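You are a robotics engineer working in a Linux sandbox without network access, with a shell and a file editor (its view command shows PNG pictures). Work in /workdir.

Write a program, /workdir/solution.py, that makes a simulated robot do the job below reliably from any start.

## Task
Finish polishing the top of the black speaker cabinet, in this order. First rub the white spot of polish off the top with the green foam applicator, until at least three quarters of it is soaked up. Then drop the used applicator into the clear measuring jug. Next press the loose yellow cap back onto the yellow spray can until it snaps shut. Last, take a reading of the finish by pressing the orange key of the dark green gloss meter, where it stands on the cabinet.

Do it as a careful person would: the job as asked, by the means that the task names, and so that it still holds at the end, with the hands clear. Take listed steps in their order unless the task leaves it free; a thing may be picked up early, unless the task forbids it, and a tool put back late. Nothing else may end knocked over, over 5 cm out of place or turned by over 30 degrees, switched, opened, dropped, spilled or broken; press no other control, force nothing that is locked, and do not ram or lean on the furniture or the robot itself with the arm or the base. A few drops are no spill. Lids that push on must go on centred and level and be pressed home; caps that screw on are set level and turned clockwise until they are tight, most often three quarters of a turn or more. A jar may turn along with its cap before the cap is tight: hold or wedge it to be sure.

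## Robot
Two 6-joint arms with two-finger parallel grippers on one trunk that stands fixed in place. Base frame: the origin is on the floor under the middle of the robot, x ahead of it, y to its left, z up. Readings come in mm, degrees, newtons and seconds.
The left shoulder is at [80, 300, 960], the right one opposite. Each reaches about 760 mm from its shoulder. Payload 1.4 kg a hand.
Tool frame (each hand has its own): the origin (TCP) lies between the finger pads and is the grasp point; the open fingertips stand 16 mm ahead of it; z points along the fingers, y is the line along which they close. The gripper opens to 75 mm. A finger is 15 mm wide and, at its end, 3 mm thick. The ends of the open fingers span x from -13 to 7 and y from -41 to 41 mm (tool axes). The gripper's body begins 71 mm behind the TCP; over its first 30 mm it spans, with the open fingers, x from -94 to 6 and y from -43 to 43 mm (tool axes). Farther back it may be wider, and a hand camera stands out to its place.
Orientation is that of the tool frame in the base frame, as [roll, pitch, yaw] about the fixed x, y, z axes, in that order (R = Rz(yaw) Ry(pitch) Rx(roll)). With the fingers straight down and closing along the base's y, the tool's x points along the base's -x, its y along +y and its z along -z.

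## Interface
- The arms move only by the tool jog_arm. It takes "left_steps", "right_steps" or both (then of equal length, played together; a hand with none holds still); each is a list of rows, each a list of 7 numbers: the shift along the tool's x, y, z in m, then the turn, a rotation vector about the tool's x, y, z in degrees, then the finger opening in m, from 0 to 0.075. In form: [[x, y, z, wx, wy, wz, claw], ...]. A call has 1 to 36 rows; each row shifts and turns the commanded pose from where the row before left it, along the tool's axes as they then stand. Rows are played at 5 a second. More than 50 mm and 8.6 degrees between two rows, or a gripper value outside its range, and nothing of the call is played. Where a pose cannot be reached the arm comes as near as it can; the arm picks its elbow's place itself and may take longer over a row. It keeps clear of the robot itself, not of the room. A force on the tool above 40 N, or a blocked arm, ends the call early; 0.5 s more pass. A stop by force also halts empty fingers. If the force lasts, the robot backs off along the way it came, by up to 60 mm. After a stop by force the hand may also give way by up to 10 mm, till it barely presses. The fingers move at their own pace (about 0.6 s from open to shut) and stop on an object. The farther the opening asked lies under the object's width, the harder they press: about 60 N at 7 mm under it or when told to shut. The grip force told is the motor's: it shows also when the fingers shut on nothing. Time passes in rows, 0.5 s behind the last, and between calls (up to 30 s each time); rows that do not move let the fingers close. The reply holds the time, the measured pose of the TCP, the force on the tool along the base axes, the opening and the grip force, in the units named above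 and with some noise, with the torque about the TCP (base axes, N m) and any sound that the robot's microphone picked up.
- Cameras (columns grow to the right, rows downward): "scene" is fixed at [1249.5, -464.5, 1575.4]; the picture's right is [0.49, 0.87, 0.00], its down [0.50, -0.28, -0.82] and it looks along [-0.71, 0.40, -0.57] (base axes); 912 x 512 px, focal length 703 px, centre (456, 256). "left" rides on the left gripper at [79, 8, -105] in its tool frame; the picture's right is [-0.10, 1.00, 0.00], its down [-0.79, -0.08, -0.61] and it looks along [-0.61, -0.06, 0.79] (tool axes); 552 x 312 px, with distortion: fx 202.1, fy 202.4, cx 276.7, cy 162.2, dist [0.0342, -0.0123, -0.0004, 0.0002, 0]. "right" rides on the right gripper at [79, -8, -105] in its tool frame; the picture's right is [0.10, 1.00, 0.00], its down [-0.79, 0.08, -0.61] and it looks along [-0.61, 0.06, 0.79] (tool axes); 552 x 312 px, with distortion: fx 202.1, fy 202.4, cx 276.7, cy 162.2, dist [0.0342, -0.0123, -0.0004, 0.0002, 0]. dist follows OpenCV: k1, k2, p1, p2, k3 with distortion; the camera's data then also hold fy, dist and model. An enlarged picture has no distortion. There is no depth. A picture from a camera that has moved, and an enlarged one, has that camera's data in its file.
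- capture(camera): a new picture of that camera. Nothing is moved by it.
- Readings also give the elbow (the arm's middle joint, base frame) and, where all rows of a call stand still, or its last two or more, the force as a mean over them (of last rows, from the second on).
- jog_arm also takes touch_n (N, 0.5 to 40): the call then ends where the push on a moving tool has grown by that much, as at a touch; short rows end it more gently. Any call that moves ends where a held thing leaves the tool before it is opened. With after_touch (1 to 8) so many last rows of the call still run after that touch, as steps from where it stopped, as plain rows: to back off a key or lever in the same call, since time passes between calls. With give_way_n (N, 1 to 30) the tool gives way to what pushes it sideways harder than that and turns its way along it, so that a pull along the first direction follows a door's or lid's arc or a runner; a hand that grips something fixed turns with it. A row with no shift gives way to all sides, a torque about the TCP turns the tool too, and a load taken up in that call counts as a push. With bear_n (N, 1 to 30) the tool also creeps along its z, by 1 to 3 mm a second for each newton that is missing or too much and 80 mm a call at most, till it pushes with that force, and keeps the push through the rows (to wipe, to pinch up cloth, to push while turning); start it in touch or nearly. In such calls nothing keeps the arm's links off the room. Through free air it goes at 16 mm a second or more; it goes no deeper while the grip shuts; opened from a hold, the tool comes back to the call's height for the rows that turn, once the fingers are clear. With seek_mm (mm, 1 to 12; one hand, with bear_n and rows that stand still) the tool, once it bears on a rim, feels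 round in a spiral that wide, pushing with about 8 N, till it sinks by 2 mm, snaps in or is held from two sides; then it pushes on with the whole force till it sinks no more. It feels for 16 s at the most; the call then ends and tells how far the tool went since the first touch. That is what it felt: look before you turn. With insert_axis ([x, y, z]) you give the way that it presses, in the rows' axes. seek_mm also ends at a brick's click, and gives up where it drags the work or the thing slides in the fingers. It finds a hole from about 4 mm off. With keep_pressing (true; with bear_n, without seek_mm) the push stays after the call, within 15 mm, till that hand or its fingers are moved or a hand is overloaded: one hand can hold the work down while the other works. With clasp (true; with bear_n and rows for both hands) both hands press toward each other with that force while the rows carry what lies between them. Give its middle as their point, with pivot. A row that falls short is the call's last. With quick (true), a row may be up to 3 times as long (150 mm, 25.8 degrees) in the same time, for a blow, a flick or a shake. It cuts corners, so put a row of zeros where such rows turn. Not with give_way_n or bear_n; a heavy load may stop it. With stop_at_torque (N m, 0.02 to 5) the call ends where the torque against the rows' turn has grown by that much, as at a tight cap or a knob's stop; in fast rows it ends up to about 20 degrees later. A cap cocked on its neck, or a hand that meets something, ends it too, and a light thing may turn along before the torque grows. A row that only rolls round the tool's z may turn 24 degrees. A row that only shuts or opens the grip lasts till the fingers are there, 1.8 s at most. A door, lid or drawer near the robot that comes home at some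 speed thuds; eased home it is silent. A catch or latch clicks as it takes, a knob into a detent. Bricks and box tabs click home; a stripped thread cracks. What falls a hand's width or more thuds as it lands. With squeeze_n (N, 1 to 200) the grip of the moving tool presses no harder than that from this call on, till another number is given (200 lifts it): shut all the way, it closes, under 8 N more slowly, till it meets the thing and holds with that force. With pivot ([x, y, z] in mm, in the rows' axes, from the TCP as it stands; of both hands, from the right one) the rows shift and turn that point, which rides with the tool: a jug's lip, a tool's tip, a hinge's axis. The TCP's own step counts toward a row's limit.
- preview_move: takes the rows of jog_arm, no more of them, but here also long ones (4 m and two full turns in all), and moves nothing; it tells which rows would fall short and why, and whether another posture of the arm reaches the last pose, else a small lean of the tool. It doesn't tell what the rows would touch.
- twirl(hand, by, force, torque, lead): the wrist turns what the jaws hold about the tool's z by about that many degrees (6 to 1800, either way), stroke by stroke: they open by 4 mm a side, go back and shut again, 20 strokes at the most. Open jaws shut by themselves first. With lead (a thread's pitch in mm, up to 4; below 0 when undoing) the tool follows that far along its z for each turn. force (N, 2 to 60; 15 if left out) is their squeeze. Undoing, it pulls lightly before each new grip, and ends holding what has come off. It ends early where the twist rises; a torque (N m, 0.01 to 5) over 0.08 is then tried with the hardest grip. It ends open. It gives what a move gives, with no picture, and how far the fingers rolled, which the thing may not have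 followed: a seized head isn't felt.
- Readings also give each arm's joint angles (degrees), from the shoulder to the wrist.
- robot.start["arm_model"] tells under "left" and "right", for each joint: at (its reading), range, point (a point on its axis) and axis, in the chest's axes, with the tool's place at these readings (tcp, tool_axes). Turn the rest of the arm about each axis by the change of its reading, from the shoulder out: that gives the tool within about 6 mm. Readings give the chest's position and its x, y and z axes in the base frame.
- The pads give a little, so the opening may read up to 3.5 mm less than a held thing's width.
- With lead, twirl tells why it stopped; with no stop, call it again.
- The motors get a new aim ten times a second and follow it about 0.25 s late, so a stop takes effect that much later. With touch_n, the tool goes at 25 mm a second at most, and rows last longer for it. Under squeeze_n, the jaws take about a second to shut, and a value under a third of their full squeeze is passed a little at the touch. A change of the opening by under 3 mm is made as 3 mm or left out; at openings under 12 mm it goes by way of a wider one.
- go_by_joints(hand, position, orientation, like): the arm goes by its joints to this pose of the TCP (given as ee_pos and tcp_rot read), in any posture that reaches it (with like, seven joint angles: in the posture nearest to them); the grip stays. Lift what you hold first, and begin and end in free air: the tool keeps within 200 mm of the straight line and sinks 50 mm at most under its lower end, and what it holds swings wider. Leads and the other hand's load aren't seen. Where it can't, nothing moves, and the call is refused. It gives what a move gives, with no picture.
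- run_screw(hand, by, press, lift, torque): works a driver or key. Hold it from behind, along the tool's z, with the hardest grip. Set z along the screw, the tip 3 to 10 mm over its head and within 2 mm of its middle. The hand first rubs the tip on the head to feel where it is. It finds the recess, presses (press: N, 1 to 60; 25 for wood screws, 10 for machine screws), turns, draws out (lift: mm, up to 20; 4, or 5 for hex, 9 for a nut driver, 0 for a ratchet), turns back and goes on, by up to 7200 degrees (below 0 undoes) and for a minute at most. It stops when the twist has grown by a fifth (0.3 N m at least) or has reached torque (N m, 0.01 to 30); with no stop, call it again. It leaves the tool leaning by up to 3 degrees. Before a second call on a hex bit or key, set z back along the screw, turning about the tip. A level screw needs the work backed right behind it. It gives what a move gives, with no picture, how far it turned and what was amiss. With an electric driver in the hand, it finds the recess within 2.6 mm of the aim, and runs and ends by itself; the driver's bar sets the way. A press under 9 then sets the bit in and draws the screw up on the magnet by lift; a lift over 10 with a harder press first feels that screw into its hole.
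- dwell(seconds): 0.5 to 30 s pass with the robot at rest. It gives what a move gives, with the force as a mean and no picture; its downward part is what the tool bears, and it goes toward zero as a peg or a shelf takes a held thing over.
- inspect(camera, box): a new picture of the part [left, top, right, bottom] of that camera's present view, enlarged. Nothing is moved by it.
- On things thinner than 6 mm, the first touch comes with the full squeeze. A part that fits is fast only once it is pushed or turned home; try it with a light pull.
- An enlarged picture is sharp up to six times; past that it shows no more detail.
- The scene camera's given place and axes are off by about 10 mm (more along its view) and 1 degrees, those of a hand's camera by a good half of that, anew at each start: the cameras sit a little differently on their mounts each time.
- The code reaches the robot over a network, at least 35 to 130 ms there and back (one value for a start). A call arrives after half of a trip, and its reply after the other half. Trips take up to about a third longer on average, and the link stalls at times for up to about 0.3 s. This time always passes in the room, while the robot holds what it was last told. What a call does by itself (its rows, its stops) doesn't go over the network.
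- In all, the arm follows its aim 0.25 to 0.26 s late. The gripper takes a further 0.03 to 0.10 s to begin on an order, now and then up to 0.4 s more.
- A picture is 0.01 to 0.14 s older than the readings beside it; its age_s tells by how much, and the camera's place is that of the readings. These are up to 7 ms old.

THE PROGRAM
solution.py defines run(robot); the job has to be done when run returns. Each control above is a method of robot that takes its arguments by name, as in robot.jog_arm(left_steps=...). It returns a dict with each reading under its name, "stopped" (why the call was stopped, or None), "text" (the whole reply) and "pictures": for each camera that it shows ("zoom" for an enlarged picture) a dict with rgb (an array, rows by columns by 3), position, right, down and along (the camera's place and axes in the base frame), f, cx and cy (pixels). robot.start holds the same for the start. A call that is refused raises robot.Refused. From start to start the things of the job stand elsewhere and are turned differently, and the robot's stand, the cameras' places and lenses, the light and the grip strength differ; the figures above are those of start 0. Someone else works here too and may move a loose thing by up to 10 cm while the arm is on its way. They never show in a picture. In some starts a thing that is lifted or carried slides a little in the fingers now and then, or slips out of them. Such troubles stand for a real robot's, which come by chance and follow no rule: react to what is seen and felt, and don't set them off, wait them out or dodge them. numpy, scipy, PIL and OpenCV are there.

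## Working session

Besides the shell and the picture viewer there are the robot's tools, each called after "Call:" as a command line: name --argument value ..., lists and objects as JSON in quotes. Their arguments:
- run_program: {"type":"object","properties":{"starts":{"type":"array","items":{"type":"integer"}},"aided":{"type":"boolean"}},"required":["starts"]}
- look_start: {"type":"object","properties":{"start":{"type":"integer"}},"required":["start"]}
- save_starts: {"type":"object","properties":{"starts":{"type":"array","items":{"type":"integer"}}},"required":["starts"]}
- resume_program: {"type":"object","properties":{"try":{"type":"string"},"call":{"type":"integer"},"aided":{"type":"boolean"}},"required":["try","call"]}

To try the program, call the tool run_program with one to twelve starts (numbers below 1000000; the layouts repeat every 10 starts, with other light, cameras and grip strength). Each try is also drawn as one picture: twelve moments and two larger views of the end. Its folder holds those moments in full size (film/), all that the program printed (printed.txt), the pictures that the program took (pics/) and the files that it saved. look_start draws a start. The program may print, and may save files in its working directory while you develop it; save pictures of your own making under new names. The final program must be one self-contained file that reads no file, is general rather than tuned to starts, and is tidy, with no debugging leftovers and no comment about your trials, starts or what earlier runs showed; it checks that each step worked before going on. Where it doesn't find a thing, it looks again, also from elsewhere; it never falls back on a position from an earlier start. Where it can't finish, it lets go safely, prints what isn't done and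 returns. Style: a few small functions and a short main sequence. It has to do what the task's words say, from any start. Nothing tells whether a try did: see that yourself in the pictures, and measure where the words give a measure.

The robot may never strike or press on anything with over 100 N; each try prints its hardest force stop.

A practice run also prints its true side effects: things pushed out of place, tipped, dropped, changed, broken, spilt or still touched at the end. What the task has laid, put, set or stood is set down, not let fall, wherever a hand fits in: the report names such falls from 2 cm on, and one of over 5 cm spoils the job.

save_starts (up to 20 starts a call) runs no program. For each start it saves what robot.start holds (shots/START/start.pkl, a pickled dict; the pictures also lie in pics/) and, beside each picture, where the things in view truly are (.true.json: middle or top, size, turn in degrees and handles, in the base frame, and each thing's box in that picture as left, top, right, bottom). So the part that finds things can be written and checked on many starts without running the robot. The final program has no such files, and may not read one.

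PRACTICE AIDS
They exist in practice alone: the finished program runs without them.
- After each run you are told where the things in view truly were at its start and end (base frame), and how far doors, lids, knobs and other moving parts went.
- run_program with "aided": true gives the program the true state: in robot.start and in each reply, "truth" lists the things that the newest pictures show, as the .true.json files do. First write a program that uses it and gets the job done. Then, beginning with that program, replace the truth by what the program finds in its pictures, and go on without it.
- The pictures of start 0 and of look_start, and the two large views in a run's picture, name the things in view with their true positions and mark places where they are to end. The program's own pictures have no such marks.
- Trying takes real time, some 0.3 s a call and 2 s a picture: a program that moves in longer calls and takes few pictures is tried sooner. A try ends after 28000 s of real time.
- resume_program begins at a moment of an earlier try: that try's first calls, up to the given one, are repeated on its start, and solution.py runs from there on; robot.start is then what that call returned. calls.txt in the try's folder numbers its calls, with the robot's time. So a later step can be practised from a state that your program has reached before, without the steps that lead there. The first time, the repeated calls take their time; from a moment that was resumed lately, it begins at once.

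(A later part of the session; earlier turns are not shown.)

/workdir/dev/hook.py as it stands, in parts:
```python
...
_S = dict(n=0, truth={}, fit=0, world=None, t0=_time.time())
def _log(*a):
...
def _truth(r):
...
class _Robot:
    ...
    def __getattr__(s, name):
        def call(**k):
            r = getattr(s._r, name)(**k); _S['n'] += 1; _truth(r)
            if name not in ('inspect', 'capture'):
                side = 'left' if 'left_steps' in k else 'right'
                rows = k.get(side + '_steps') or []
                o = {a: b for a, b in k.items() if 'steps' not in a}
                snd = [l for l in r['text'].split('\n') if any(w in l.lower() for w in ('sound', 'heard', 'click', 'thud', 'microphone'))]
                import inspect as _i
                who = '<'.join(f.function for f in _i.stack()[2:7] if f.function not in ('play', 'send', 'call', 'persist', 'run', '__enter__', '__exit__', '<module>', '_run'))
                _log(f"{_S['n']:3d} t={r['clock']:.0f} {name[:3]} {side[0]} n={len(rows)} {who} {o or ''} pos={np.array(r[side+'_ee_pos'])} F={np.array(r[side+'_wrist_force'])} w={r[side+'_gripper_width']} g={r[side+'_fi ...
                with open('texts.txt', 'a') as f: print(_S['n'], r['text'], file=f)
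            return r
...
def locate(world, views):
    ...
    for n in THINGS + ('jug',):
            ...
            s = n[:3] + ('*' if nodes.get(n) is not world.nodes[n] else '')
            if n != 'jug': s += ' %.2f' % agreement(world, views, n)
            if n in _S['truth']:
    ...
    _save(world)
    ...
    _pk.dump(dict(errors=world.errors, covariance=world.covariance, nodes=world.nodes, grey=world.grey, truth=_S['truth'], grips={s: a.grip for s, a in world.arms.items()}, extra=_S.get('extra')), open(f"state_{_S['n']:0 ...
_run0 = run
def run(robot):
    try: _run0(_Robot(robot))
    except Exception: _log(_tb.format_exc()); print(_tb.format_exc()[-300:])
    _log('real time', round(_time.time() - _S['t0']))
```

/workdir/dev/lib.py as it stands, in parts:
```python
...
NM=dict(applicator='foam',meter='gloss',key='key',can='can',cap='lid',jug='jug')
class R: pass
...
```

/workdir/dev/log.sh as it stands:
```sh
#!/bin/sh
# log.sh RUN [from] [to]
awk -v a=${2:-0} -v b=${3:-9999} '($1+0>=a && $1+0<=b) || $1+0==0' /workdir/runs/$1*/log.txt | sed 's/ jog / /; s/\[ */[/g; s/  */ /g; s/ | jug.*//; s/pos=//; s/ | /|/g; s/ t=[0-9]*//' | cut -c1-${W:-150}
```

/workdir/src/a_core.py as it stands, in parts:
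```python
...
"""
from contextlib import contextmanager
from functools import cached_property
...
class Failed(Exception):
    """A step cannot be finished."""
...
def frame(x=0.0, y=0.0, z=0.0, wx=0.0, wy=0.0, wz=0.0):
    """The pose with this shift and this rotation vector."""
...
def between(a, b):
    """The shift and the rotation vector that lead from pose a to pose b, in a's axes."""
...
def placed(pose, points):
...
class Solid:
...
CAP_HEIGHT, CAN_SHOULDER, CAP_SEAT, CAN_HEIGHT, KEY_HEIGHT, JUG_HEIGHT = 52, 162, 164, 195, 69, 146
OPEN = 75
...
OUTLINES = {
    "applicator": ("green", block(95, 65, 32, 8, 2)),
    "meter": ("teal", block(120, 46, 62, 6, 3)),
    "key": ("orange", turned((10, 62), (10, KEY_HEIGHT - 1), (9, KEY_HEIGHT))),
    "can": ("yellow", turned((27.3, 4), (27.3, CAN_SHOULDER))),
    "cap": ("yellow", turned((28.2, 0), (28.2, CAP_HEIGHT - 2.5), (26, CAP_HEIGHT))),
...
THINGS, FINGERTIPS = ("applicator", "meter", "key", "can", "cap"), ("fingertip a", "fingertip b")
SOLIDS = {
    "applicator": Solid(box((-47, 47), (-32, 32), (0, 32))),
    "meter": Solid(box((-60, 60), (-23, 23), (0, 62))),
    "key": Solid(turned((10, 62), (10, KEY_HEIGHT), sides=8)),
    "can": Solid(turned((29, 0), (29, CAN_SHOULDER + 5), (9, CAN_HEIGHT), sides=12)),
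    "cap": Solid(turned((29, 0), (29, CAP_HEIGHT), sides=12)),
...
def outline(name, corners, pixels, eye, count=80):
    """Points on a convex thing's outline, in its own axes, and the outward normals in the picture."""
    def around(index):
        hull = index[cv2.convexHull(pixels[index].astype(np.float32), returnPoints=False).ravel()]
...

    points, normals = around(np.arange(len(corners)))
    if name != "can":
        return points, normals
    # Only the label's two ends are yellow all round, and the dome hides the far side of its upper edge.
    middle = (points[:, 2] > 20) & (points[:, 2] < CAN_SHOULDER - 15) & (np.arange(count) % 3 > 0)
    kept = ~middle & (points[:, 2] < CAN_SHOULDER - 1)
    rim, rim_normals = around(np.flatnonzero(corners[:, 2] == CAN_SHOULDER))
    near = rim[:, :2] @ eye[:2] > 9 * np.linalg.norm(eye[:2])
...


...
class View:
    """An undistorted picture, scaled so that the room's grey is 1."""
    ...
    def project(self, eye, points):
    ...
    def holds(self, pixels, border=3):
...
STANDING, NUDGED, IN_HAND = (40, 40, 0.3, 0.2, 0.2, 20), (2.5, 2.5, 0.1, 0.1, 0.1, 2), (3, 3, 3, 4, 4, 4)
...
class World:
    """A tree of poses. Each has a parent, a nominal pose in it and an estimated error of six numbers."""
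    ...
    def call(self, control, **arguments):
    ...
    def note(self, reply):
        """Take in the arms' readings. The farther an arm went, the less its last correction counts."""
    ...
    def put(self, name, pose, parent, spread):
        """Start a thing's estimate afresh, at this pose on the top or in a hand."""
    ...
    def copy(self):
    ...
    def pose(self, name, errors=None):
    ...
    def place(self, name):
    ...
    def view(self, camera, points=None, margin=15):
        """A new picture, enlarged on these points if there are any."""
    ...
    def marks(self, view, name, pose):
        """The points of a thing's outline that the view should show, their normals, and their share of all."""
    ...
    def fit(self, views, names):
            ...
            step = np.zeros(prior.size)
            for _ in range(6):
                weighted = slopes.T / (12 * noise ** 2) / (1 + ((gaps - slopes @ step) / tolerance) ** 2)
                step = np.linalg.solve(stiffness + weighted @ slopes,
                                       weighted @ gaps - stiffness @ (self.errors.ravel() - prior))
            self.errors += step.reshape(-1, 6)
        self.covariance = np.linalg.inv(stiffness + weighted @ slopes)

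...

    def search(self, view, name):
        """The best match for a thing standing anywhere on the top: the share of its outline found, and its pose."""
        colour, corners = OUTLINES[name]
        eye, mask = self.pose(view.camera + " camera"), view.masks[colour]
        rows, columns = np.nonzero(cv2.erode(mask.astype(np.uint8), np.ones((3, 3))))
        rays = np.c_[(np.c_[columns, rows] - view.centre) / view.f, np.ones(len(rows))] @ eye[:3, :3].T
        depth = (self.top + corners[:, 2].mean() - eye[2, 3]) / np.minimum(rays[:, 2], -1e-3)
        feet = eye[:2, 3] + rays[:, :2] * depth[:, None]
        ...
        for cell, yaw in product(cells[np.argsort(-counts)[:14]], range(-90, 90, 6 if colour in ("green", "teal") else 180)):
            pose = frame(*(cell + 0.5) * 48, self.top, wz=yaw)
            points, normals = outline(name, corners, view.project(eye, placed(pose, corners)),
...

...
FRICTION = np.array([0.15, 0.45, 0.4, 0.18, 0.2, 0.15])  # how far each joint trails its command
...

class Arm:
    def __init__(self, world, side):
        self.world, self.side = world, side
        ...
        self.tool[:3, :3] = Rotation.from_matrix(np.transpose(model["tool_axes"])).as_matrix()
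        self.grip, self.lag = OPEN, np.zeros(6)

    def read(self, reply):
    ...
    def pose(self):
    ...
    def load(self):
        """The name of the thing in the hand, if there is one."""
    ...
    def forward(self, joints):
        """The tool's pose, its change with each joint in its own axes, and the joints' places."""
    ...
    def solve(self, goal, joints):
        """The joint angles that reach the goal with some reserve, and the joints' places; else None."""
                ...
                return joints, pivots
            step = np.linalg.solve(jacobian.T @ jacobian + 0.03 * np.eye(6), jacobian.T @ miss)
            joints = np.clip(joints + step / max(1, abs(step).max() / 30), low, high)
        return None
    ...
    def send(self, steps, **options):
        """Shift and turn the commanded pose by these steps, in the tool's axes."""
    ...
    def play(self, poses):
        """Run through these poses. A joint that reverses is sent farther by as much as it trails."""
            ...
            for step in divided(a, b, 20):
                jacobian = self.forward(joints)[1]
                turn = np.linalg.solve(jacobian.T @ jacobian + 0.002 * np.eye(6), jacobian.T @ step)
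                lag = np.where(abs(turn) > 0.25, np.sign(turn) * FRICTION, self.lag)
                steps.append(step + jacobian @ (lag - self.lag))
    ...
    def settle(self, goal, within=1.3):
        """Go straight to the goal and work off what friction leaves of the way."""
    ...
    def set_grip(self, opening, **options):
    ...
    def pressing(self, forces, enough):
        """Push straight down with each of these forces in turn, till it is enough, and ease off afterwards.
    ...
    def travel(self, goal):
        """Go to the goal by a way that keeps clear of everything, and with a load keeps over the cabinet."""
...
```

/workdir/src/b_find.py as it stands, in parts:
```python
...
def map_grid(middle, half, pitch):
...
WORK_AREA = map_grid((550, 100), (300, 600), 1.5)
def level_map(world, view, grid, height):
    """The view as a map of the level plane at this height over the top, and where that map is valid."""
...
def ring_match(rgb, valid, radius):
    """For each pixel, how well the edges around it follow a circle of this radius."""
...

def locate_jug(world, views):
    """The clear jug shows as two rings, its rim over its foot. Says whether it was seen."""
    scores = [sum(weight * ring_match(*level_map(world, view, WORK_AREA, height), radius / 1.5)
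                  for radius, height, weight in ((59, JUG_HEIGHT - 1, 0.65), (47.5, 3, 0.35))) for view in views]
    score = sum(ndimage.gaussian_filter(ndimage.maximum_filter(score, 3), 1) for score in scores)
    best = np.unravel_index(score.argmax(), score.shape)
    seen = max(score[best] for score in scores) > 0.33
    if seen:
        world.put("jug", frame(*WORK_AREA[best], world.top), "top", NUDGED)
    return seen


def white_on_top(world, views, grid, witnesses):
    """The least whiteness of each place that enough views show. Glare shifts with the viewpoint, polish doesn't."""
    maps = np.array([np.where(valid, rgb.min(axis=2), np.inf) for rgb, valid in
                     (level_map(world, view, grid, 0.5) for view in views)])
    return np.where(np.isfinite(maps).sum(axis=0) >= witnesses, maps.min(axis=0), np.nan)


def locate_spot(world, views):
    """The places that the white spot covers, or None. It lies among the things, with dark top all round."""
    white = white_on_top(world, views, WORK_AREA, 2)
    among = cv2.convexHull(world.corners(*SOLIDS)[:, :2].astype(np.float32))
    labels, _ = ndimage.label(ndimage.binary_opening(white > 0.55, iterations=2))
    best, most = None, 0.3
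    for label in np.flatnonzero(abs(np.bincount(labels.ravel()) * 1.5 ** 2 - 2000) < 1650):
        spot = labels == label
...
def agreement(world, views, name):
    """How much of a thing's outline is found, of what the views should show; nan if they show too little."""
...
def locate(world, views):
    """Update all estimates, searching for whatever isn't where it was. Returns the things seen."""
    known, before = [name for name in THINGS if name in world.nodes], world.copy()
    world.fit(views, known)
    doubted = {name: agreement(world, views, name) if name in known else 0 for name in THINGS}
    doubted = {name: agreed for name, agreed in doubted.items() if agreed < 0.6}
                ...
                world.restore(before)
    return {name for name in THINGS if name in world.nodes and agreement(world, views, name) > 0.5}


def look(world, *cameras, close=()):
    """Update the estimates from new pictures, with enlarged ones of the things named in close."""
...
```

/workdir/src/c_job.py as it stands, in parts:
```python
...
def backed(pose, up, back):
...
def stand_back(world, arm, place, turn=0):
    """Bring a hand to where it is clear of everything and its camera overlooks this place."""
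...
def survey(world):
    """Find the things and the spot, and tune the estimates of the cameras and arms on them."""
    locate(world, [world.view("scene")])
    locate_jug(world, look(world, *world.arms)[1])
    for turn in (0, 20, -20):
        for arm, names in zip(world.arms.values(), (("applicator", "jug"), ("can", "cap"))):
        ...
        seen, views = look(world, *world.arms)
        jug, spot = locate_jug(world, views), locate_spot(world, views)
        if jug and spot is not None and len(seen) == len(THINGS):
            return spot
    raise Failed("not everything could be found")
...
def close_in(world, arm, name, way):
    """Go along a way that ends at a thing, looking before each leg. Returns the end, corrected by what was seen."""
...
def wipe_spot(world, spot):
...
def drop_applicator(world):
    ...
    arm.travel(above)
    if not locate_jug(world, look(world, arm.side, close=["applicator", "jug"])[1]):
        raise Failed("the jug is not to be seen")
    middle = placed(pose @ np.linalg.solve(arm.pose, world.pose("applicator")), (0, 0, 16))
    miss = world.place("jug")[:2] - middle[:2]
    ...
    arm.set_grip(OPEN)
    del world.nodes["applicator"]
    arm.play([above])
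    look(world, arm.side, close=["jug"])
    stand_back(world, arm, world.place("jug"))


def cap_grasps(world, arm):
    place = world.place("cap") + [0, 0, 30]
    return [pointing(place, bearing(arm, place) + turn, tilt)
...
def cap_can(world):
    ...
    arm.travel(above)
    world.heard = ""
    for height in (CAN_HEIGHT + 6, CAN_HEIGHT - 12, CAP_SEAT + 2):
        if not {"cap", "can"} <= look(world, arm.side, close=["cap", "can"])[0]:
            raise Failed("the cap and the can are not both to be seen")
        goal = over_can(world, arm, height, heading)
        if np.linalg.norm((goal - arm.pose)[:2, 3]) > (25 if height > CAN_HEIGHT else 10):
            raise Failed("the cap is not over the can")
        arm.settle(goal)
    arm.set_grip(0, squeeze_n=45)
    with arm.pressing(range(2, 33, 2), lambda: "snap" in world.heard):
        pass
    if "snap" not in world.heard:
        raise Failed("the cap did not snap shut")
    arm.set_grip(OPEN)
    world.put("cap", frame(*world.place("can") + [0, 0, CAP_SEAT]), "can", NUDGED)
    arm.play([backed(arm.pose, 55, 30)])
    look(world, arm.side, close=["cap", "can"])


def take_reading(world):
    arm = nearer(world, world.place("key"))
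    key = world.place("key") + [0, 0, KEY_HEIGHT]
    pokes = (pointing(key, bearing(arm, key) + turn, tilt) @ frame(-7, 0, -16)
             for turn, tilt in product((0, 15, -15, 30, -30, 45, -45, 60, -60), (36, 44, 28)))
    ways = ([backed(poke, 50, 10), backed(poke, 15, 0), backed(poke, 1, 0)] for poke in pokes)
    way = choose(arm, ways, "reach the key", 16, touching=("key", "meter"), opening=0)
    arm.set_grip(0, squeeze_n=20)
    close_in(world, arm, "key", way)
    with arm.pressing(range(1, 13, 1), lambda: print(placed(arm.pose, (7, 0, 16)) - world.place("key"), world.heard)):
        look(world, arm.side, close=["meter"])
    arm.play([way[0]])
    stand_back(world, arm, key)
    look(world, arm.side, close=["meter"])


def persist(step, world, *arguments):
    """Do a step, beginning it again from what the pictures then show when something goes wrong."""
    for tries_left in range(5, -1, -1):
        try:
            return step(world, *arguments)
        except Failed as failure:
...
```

View /workdir/dev/a.jpg

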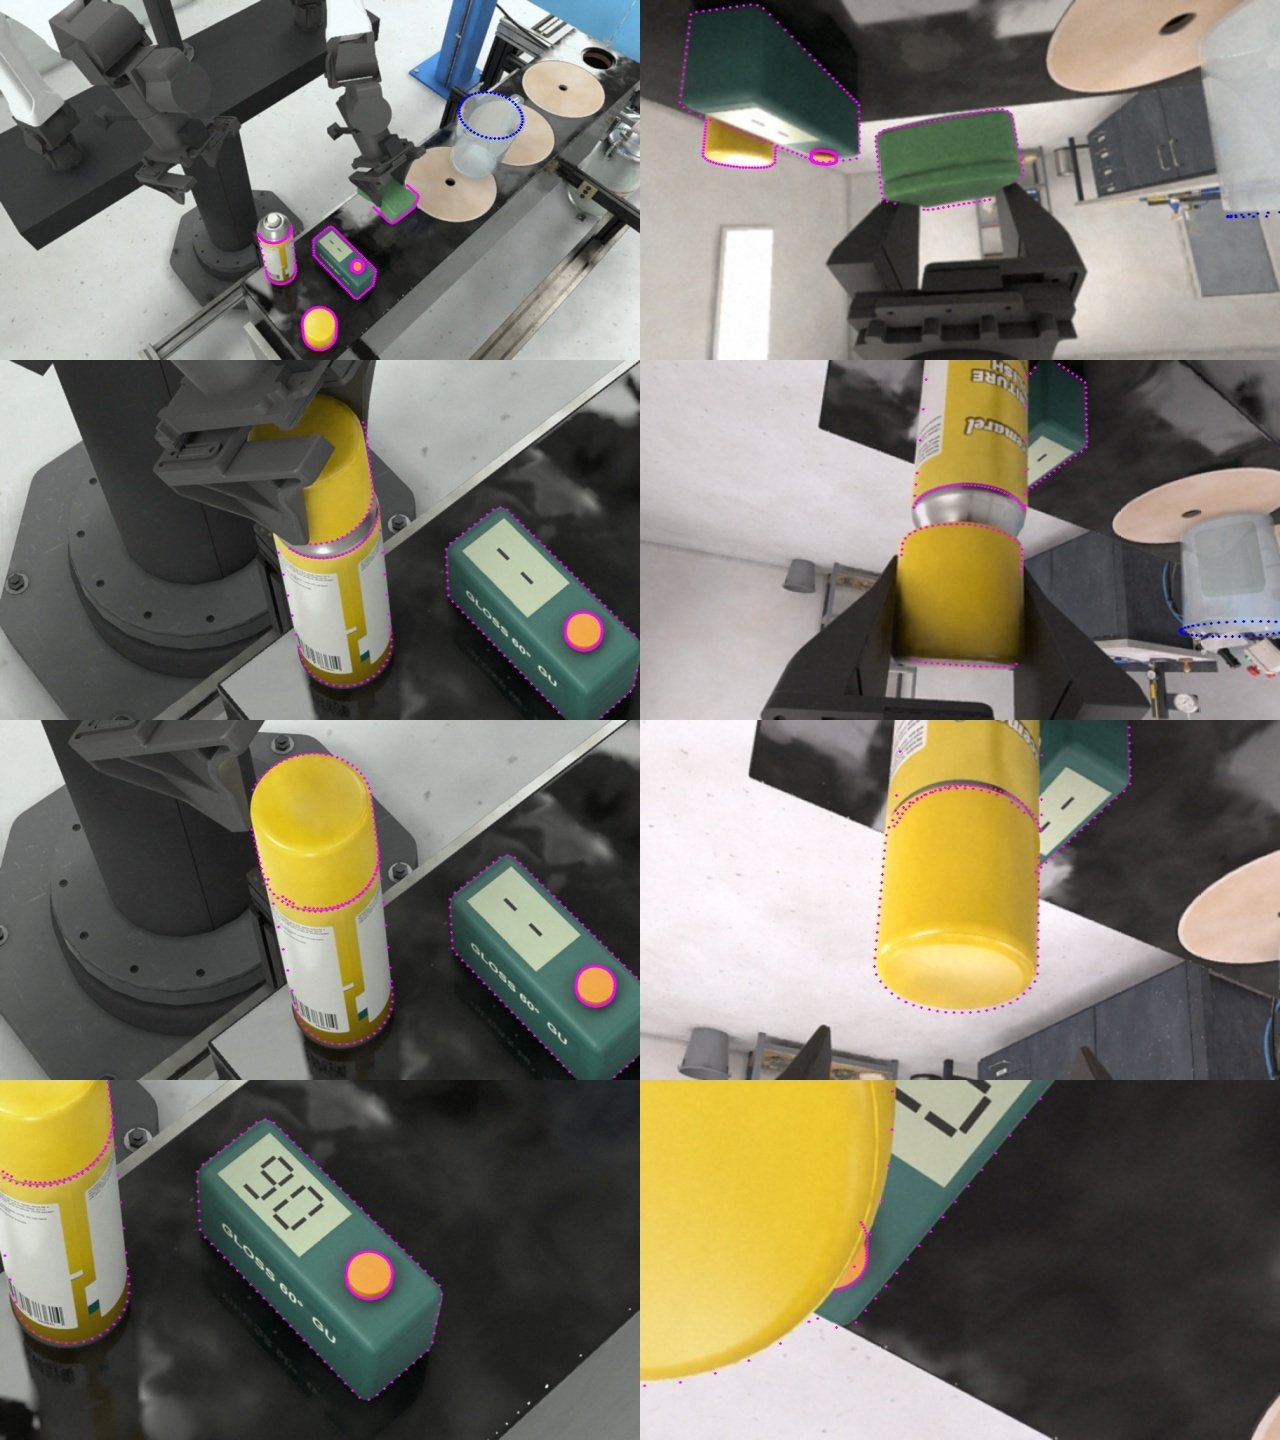

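```bash
cd /workdir; python3 - <<'E'
s=open('/workdir/src/a_core.py').read()
s=s.replace('''    middle = (points[:, 2] > 20) & (points[:, 2] < CAN_SHOULDER - 15) & (np.arange(count) % 3 > 0)
    kept = ~middle & (points[:, 2] < CAN_SHOULDER - 1)
''','''    kept = (points[:, 2] < 12) | (abs(points[:, 2] - (CAN_SHOULDER - 6)) < 5)
''')
s=s.replace('''    def around(index):''','''    def around(index, count):''').replace('''    points, normals = around(np.arange(len(corners)))
    if name != "can":
        return points, normals
''','''    if name != "can":
        return around(np.arange(len(corners)), count)
    points, normals = around(np.arange(len(corners)), 2 * count)
''').replace("around(np.flatnonzero(corners[:, 2] == CAN_SHOULDER))","around(np.flatnonzero(corners[:, 2] == CAN_SHOULDER), count)")
s=s.replace('''    def search(self, view, name):
        """The best match for a thing standing anywhere on the top: the share of its outline found, and its pose."""
        colour, corners = OUTLINES[name]
''','''    def search(self, view, name):
        """The best match for a thing standing anywhere: the share of its outline found, and its pose."""
        colour, corners = OUTLINES[name]
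        level = self.place(name)[2] if name in self.nodes else self.top
''').replace("depth = (self.top + corners[:, 2].mean()","depth = (level + corners[:, 2].mean()").replace("frame(*(cell + 0.5) * 48, self.top, wz=yaw)","frame(*(cell + 0.5) * 48, level, wz=yaw)")
s=s.replace('''                jacobian = self.forward(joints)[1]
                turn = np.linalg.solve(jacobian.T @ jacobian + 0.002 * np.eye(6), jacobian.T @ step)
''','''                jacobian = self.forward(joints)[1]
                turn = joint_turn(jacobian, step)
''')
s=s.replace('''            step = np.linalg.solve(jacobian.T @ jacobian + 0.03 * np.eye(6), jacobian.T @ miss)
''','''            step = joint_turn(jacobian, miss)
''')
s=s.replace('''class Arm:
''','''def joint_turn(jacobian, step):
    """The joints' turns that make this step of the tool."""
    return np.linalg.solve(jacobian.T @ jacobian + 0.005 * np.eye(6), jacobian.T @ step)


class Arm:
''')
s=s.replace('''        for _ in range(6):
            miss = between(self.pose, goal)
            if np.linalg.norm(miss) < within:
                break
            self.send([0.8 * miss.clip(-5, 5)])
''','''        for _ in range(8):
            miss, before = between(self.pose, goal), self.reading
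            if np.linalg.norm(miss) < within:
                break
            step = 0.65 * miss / max(1, np.linalg.norm(miss) / 12)
            self.send([step])
            unmade = joint_turn(self.jacobian, step - between(before, self.reading))
            self.lag = np.clip(self.lag + unmade, -1.5 * FRICTION, 1.5 * FRICTION)
''')
s=s.replace("        self.grip, self.lag = OPEN, np.zeros(6)\n","        self.grip, self.lag, self.taken_from = OPEN, np.zeros(6), None\n")
open('/workdir/src/a_core.py','w').write(s)

s=open('/workdir/src/b_find.py').read()
a=s.index('def locate_jug'); b=s.index('def white_on_top')
s=s[:a]+'''def locate_jug(world, views):
    """The clear jug shows as two rings, its rim over its foot. Says whether it was seen."""
    known = "jug" in world.nodes
    grid = map_grid(world.place("jug"), (190, 190), 1.5) if known else WORK_AREA
    scores = [sum(weight * ring_match(*level_map(world, view, grid, height), radius / 1.5)
                  for radius, height, weight in ((59, JUG_HEIGHT - 1, 0.65), (47.5, 3, 0.35))) for view in views]
    scores = [ndimage.gaussian_filter(ndimage.maximum_filter(score, 3), 1) for score in scores]
    total = sum(score.clip(0) ** 2 for score in scores)
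    if known:
        total[np.linalg.norm(grid - world.place("jug")[:2], axis=2) < 8] *= 1.4
    best = np.unravel_index(total.argmax(), total.shape)
    seen = max(score[best] for score in scores) > 0.33
    if seen:
        world.put("jug", frame(*grid[best], world.top), "top", NUDGED)
    return seen


def green_in_jug(world, views):
    """How large a patch of the jug's inside has a green tint, in the view where it is least, in square mm."""
    grid = map_grid(world.place("jug"), (42, 42), 1.5)
    maps = [level_map(world, view, grid, 55) for view in views]
    return min((np.sum(valid & (rgb[..., 1] - rgb[..., ::2].max(axis=2) > 0.015)) * 1.5 ** 2
                for rgb, valid in maps if valid.mean() > 0.8), default=0)


'''+s[b:]
s=s.replace('''    known, before = [name for name in THINGS if name in world.nodes], world.copy()
''','''    loose = [name for name in THINGS if name not in world.nodes or world.nodes[name][0] not in SOLIDS]
    known, before = [name for name in loose if name in world.nodes], world.copy()
''').replace("else 0 for name in THINGS}","else 0 for name in loose}").replace("    return {name for name in THINGS if name in world.nodes and agreement(world, views, name) > 0.5}\n",'''    seen = {name for name in loose if name in world.nodes and agreement(world, views, name) > 0.5}
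    return seen | {"jug"} if locate_jug(world, views) else seen
''')
open('/workdir/src/b_find.py','w').write(s)

s=open('/workdir/src/c_job.py').read()
s=s.replace('''    locate(world, [world.view("scene")])
    locate_jug(world, look(world, *world.arms)[1])
''','''    locate(world, [world.view("scene")])
    look(world, *world.arms)
''').replace('''        jug, spot = locate_jug(world, views), locate_spot(world, views)
        if jug and spot is not None and len(seen) == len(THINGS):
''','''        spot = locate_spot(world, views) if seen == set(SOLIDS) else None
        if spot is not None:
''')
s=s.replace('''    if not locate_jug(world, look(world, arm.side, close=["applicator", "jug"])[1]):
        raise Failed("the jug is not to be seen")
''','''    if not {"applicator", "jug"} <= look(world, arm.side, close=["applicator", "jug"])[0]:
        raise Failed("the applicator and the jug are not both to be seen")
''')
s=s.replace('''    del world.nodes["applicator"]
    arm.play([above])
    look(world, arm.side, close=["jug"])
    stand_back(world, arm, world.place("jug"))
''','''    world.put("applicator", world.pose("jug") @ frame(-16, 0, 52, wy=90), "jug", NUDGED)
    arm.play([above])
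    stand_back(world, arm, world.place("jug"))
    if green_in_jug(world, look(world, arm.side, close=["jug"])[1]) < 500:
        del world.nodes["applicator"]
        raise Failed("the applicator is not in the jug")
''')
s=s.replace("world.place(\"cap\") + [0, 0, 30]","world.place(\"cap\") + [0, 0, 32]")
s=s.replace('''    world.put("cap", frame(*world.place("can") + [0, 0, CAP_SEAT]), "can", NUDGED)
    arm.play([backed(arm.pose, 55, 30)])
    look(world, arm.side, close=["cap", "can"])
''','''    world.put("cap", frame(*world.place("can") + [0, 0, CAP_SEAT]), "top", NUDGED)
    world.put("can", world.pose("can"), "cap", NUDGED)
    arm.play([backed(arm.pose, 55, 30)])
    if "cap" not in look(world, arm.side, close=["cap"])[0]:
        print("CAP NOT SEEN")
''')
a=s.index('    with arm.pressing(range(1, 13, 1)')
s=s[:a]+'''    world.heard = ""
    close_in(world, arm, "key", way)
    with arm.pressing(np.arange(1.5, 11, 1.5), lambda: "click" in world.heard):
        world.note(world.call("dwell", seconds=0.5))
    arm.play([way[0]])
    if "click" not in world.heard:
        raise Failed("the key did not click")
    stand_back(world, arm, key)


# ---------------------------------------------------------------- the job

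def persist(step, world, *arguments):
    """Do a step, beginning it again from what the pictures then show when something goes wrong."""
    for tries_left in range(6, -1, -1):
        try:
            return step(world, *arguments)
        except Failed as failure:
            print("setback:", failure)
            if not tries_left:
                raise
            for arm in world.arms.values():
                holds(world, arm)
                if arm.pose[2, 3] < world.top + CAN_HEIGHT + 40:
                    arm.play([backed(arm.pose, 45, 0)])


def let_go(world, arm):
    """Set any load down where it was taken from, and bring the hand clear."""
    if holds(world, arm):
        name = arm.load
        home = arm.taken_from @ np.linalg.solve(world.pose(name), arm.pose)
        arm.travel(backed(home, 35, 0))
        arm.settle(home)
        arm.set_grip(OPEN)
        world.put(name, arm.taken_from, "top", NUDGED)
        arm.play([backed(home, 50, 30)])
    stand_back(world, arm, arm.pivots[0] + [480, 0, 0])


def run(robot):
    world = World(robot)
    left_to_do = ["wipe off the polish", "drop the applicator into the jug", "cap the can", "take the reading"]
    try:
        spot = persist(survey, world)
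        for step in (lambda world: wipe_spot(world, spot), drop_applicator, cap_can, take_reading):
            persist(step, world)
            left_to_do.pop(0)
        print("All four steps are done.")
    except Failed as failure:
        print(f"Stopped, as {failure}. Not done: {'; '.join(left_to_do)}.")
        for arm in world.arms.values():
            with suppress(Failed):
                let_go(world, arm)
'''
s=s.replace('''    close_in(world, arm, "key", way)
    world.heard = ""
''','''    world.heard = ""
''')
open('/workdir/src/c_job.py','w').write(s)
E
sed -i 's/from contextlib import contextmanager/from contextlib import contextmanager, suppress/' src/a_core.py
python3 - <<'E'
s=open('/workdir/dev/hook.py').read()
s=s.replace('''_run0 = run
def run(robot):
    try: _run0(_Robot(robot))
''','''def _logged(f):
    def g(*a):
        r = f(*a); _log(f"{_S['n']:3d} CHECK", f.__name__, round(float(r), 2)); return r
    return g
green_in_jug, polish_left = _logged(green_in_jug), _logged(polish_left)
_print = print
def print(*a, **k):
    if 'file' not in k: _log(f"{_S['n']:3d} SAY", *a)
    _print(*a, **k)
_run0 = run
def run(robot):
    try:
        _run0(_Robot(robot))
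        cv2.imwrite('end.jpg', robot.inspect(camera='scene', box=_S['box'])['pictures']['zoom']['rgb'][..., ::-1])
''').replace('''            r = getattr(s._r, name)(**k); _S['n'] += 1; _truth(r)
''','''            r = getattr(s._r, name)(**k); _S['n'] += 1; _truth(r)
            if k.get('camera') == 'scene' and _S['n'] < 12: _S['box'] = k['box']
''').replace("if n != 'jug': s += ' %.2f' % agreement(world, views, n)","s += ' %.2f' % agreement(world, views, n) if n != 'jug' else ' %d' % (n in seen)")
open('/workdir/dev/hook.py','w').write(s)
E
sed -i 's/; s\/ | jug.\*\/\///' dev/log.sh; grep -n -A16 "^def take_reading" src/c_job.py; cat > dev/t_scene.py <<'E'
from lib import *
for i in range(20):
    r=R(); r.start=pickle.load(open(f'shots/{i}/start.pkl','rb')); T=json.load(open(f'shots/{i}/pics/000_scene.true.json'))['things']
    w=World(r); v=View('scene',r.start['pictures']['scene'],w.grey['scene']); t0=time.time()
    seen=locate(w,[v]); e={n:w.place(n)[:2]-[t for t in T if NM[n] in t['name']][0]['centre'][:2]+[0,15*(n=='jug')] for n in seen}; m=np.median(list(e.values()),0)
    print(i,set(SOLIDS)-seen or '','worst',round(max(np.linalg.norm(x-m) for x in e.values())),[round(agreement(w,[v],n),2).item() for n in THINGS if n in seen],round(time.time()-t0,1))
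E
python3 dev/t_scene.py; ./build.sh
```

```text
220:def take_reading(world):
221-    arm = nearer(world, world.place("key"))
222-    key = world.place("key") + [0, 0, KEY_HEIGHT]
223-    pokes = (pointing(key, bearing(arm, key) + turn, tilt) @ frame(-7, 0, -16)
224-             for turn, tilt in product((0, 15, -15, 30, -30, 45, -45, 60, -60), (36, 44, 28)))
225-    ways = ([backed(poke, 50, 10), backed(poke, 15, 0), backed(poke, 1, 0)] for poke in pokes)
226-    way = choose(arm, ways, "reach the key", 16, touching=("key", "meter"), opening=0)
227-    arm.set_grip(0, squeeze_n=20)
228-    world.heard = ""
229-    close_in(world, arm, "key", way)
230-    with arm.pressing(np.arange(1.5, 11, 1.5), lambda: "click" in world.heard):
231-        world.note(world.call("dwell", seconds=0.5))
232-    arm.play([way[0]])
233-    if "click" not in world.heard:
234-        raise Failed("the key did not click")
235-    stand_back(world, arm, key)
236-
0  worst 7 [1.0, 0.94, 1.0, 0.79, 1.0] 1.6
1  worst 4 [1.0, 1.0, 1.0, 0.77, 1.0] 2.2
2  worst 4 [1.0, 0.94, 1.0, 0.68, 1.0] 2.1
3  worst 4 [1.0, 0.98, 1.0, 0.79, 1.0] 1.9
4 {'can'} worst 5 [0.9, 0.8, 1.0, 0.88] 2.1
5 {'can'} worst 2 [0.95, 0.86, 1.0, 0.9] 1.9
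6 {'can'} worst 9 [0.68, 0.78, 1.0, 1.0] 1.4
7  worst 2 [1.0, 0.98, 1.0, 0.83, 1.0] 1.7
8  worst 14 [1.0, 0.72, 1.0, 0.71, 1.0] 1.4
9  worst 4 [1.0, 0.82, 1.0, 0.73, 0.95] 1.3
10  worst 7 [1.0, 0.89, 1.0, 0.97, 1.0] 1.7
11  worst 3 [1.0, 0.99, 1.0, 0.8, 1.0] 1.6
12  worst 3 [1.0, 1.0, 1.0, 0.89, 1.0] 1.9
13  worst 5 [1.0, 1.0, 1.0, 0.56, 1.0] 1.4
14  worst 4 [1.0, 1.0, 1.0, 0.64, 1.0] 1.7
15  worst 12 [1.0, 0.94, 1.0, 0.74, 1.0] 1.4
16  worst 4 [1.0, 0.74, 1.0, 0.65, 1.0] 1.7
17  worst 2 [1.0, 1.0, 1.0, 0.82, 1.0] 1.5
18  worst 7 [1.0, 1.0, 1.0, 0.9, 1.0] 2.1
19  worst 6 [1.0, 0.99, 1.0, 0.74, 1.0] 1.3
```

```bash
cd /workdir; cat > dev/t_can.py <<'E'
from lib import *
ims=[]
for i in (4,5,6,13,14,16):
    r=R(); r.start=pickle.load(open(f'shots/{i}/start.pkl','rb')); T=json.load(open(f'shots/{i}/pics/000_scene.true.json'))['things']
    w=World(r); p=r.start['pictures']['scene']; v=View('scene',p,w.grey['scene']); locate(w,[v])
    t=[t for t in T if 'can' in t['name']][0]; m=[t for t in T if 'gloss' in t['name']][0]; s,pose=w.search(v,'can')
    tr=frame(*np.array(t['centre'])-m['centre']+w.place('meter')-[0,0,66]); print(i,round(s,2),pose[:3,3]-tr[:3,3])
    b=t['box']; c=np.array([(b[0]+b[2])//2,(b[1]+b[3])//2]); h=75
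    im=cv2.resize(cv2.getRectSubPix(p['rgb'],(2*h,2*h),tuple(c.astype(float))),(450,450),interpolation=cv2.INTER_CUBIC)
    pts,_,_=w.marks(v,'can',tr)
    for u in v.project(w.pose('scene camera'),placed(tr,pts)): cv2.circle(im,tuple(((u-c+h-1)*3).astype(int).tolist()),1,(255,0,255),-1)
    ims.append(im)
cv2.imwrite('dev/a.png',np.vstack([np.hstack(ims[:3]),np.hstack(ims[3:])])[...,::-1])
E
python3 dev/t_can.py
```

```text
4 0.5 [-2.2 -3.8  0. ]
5 0.47 [-0.3 -1.8  0. ]
6 0.59 [-6.8 -3.  -0. ]
13 0.59 [-2.7 -0.8  0. ]
14 0.64 [ 0.2 -2.8  0. ]
16 0.63 [1.4 3.2 0. ]
```

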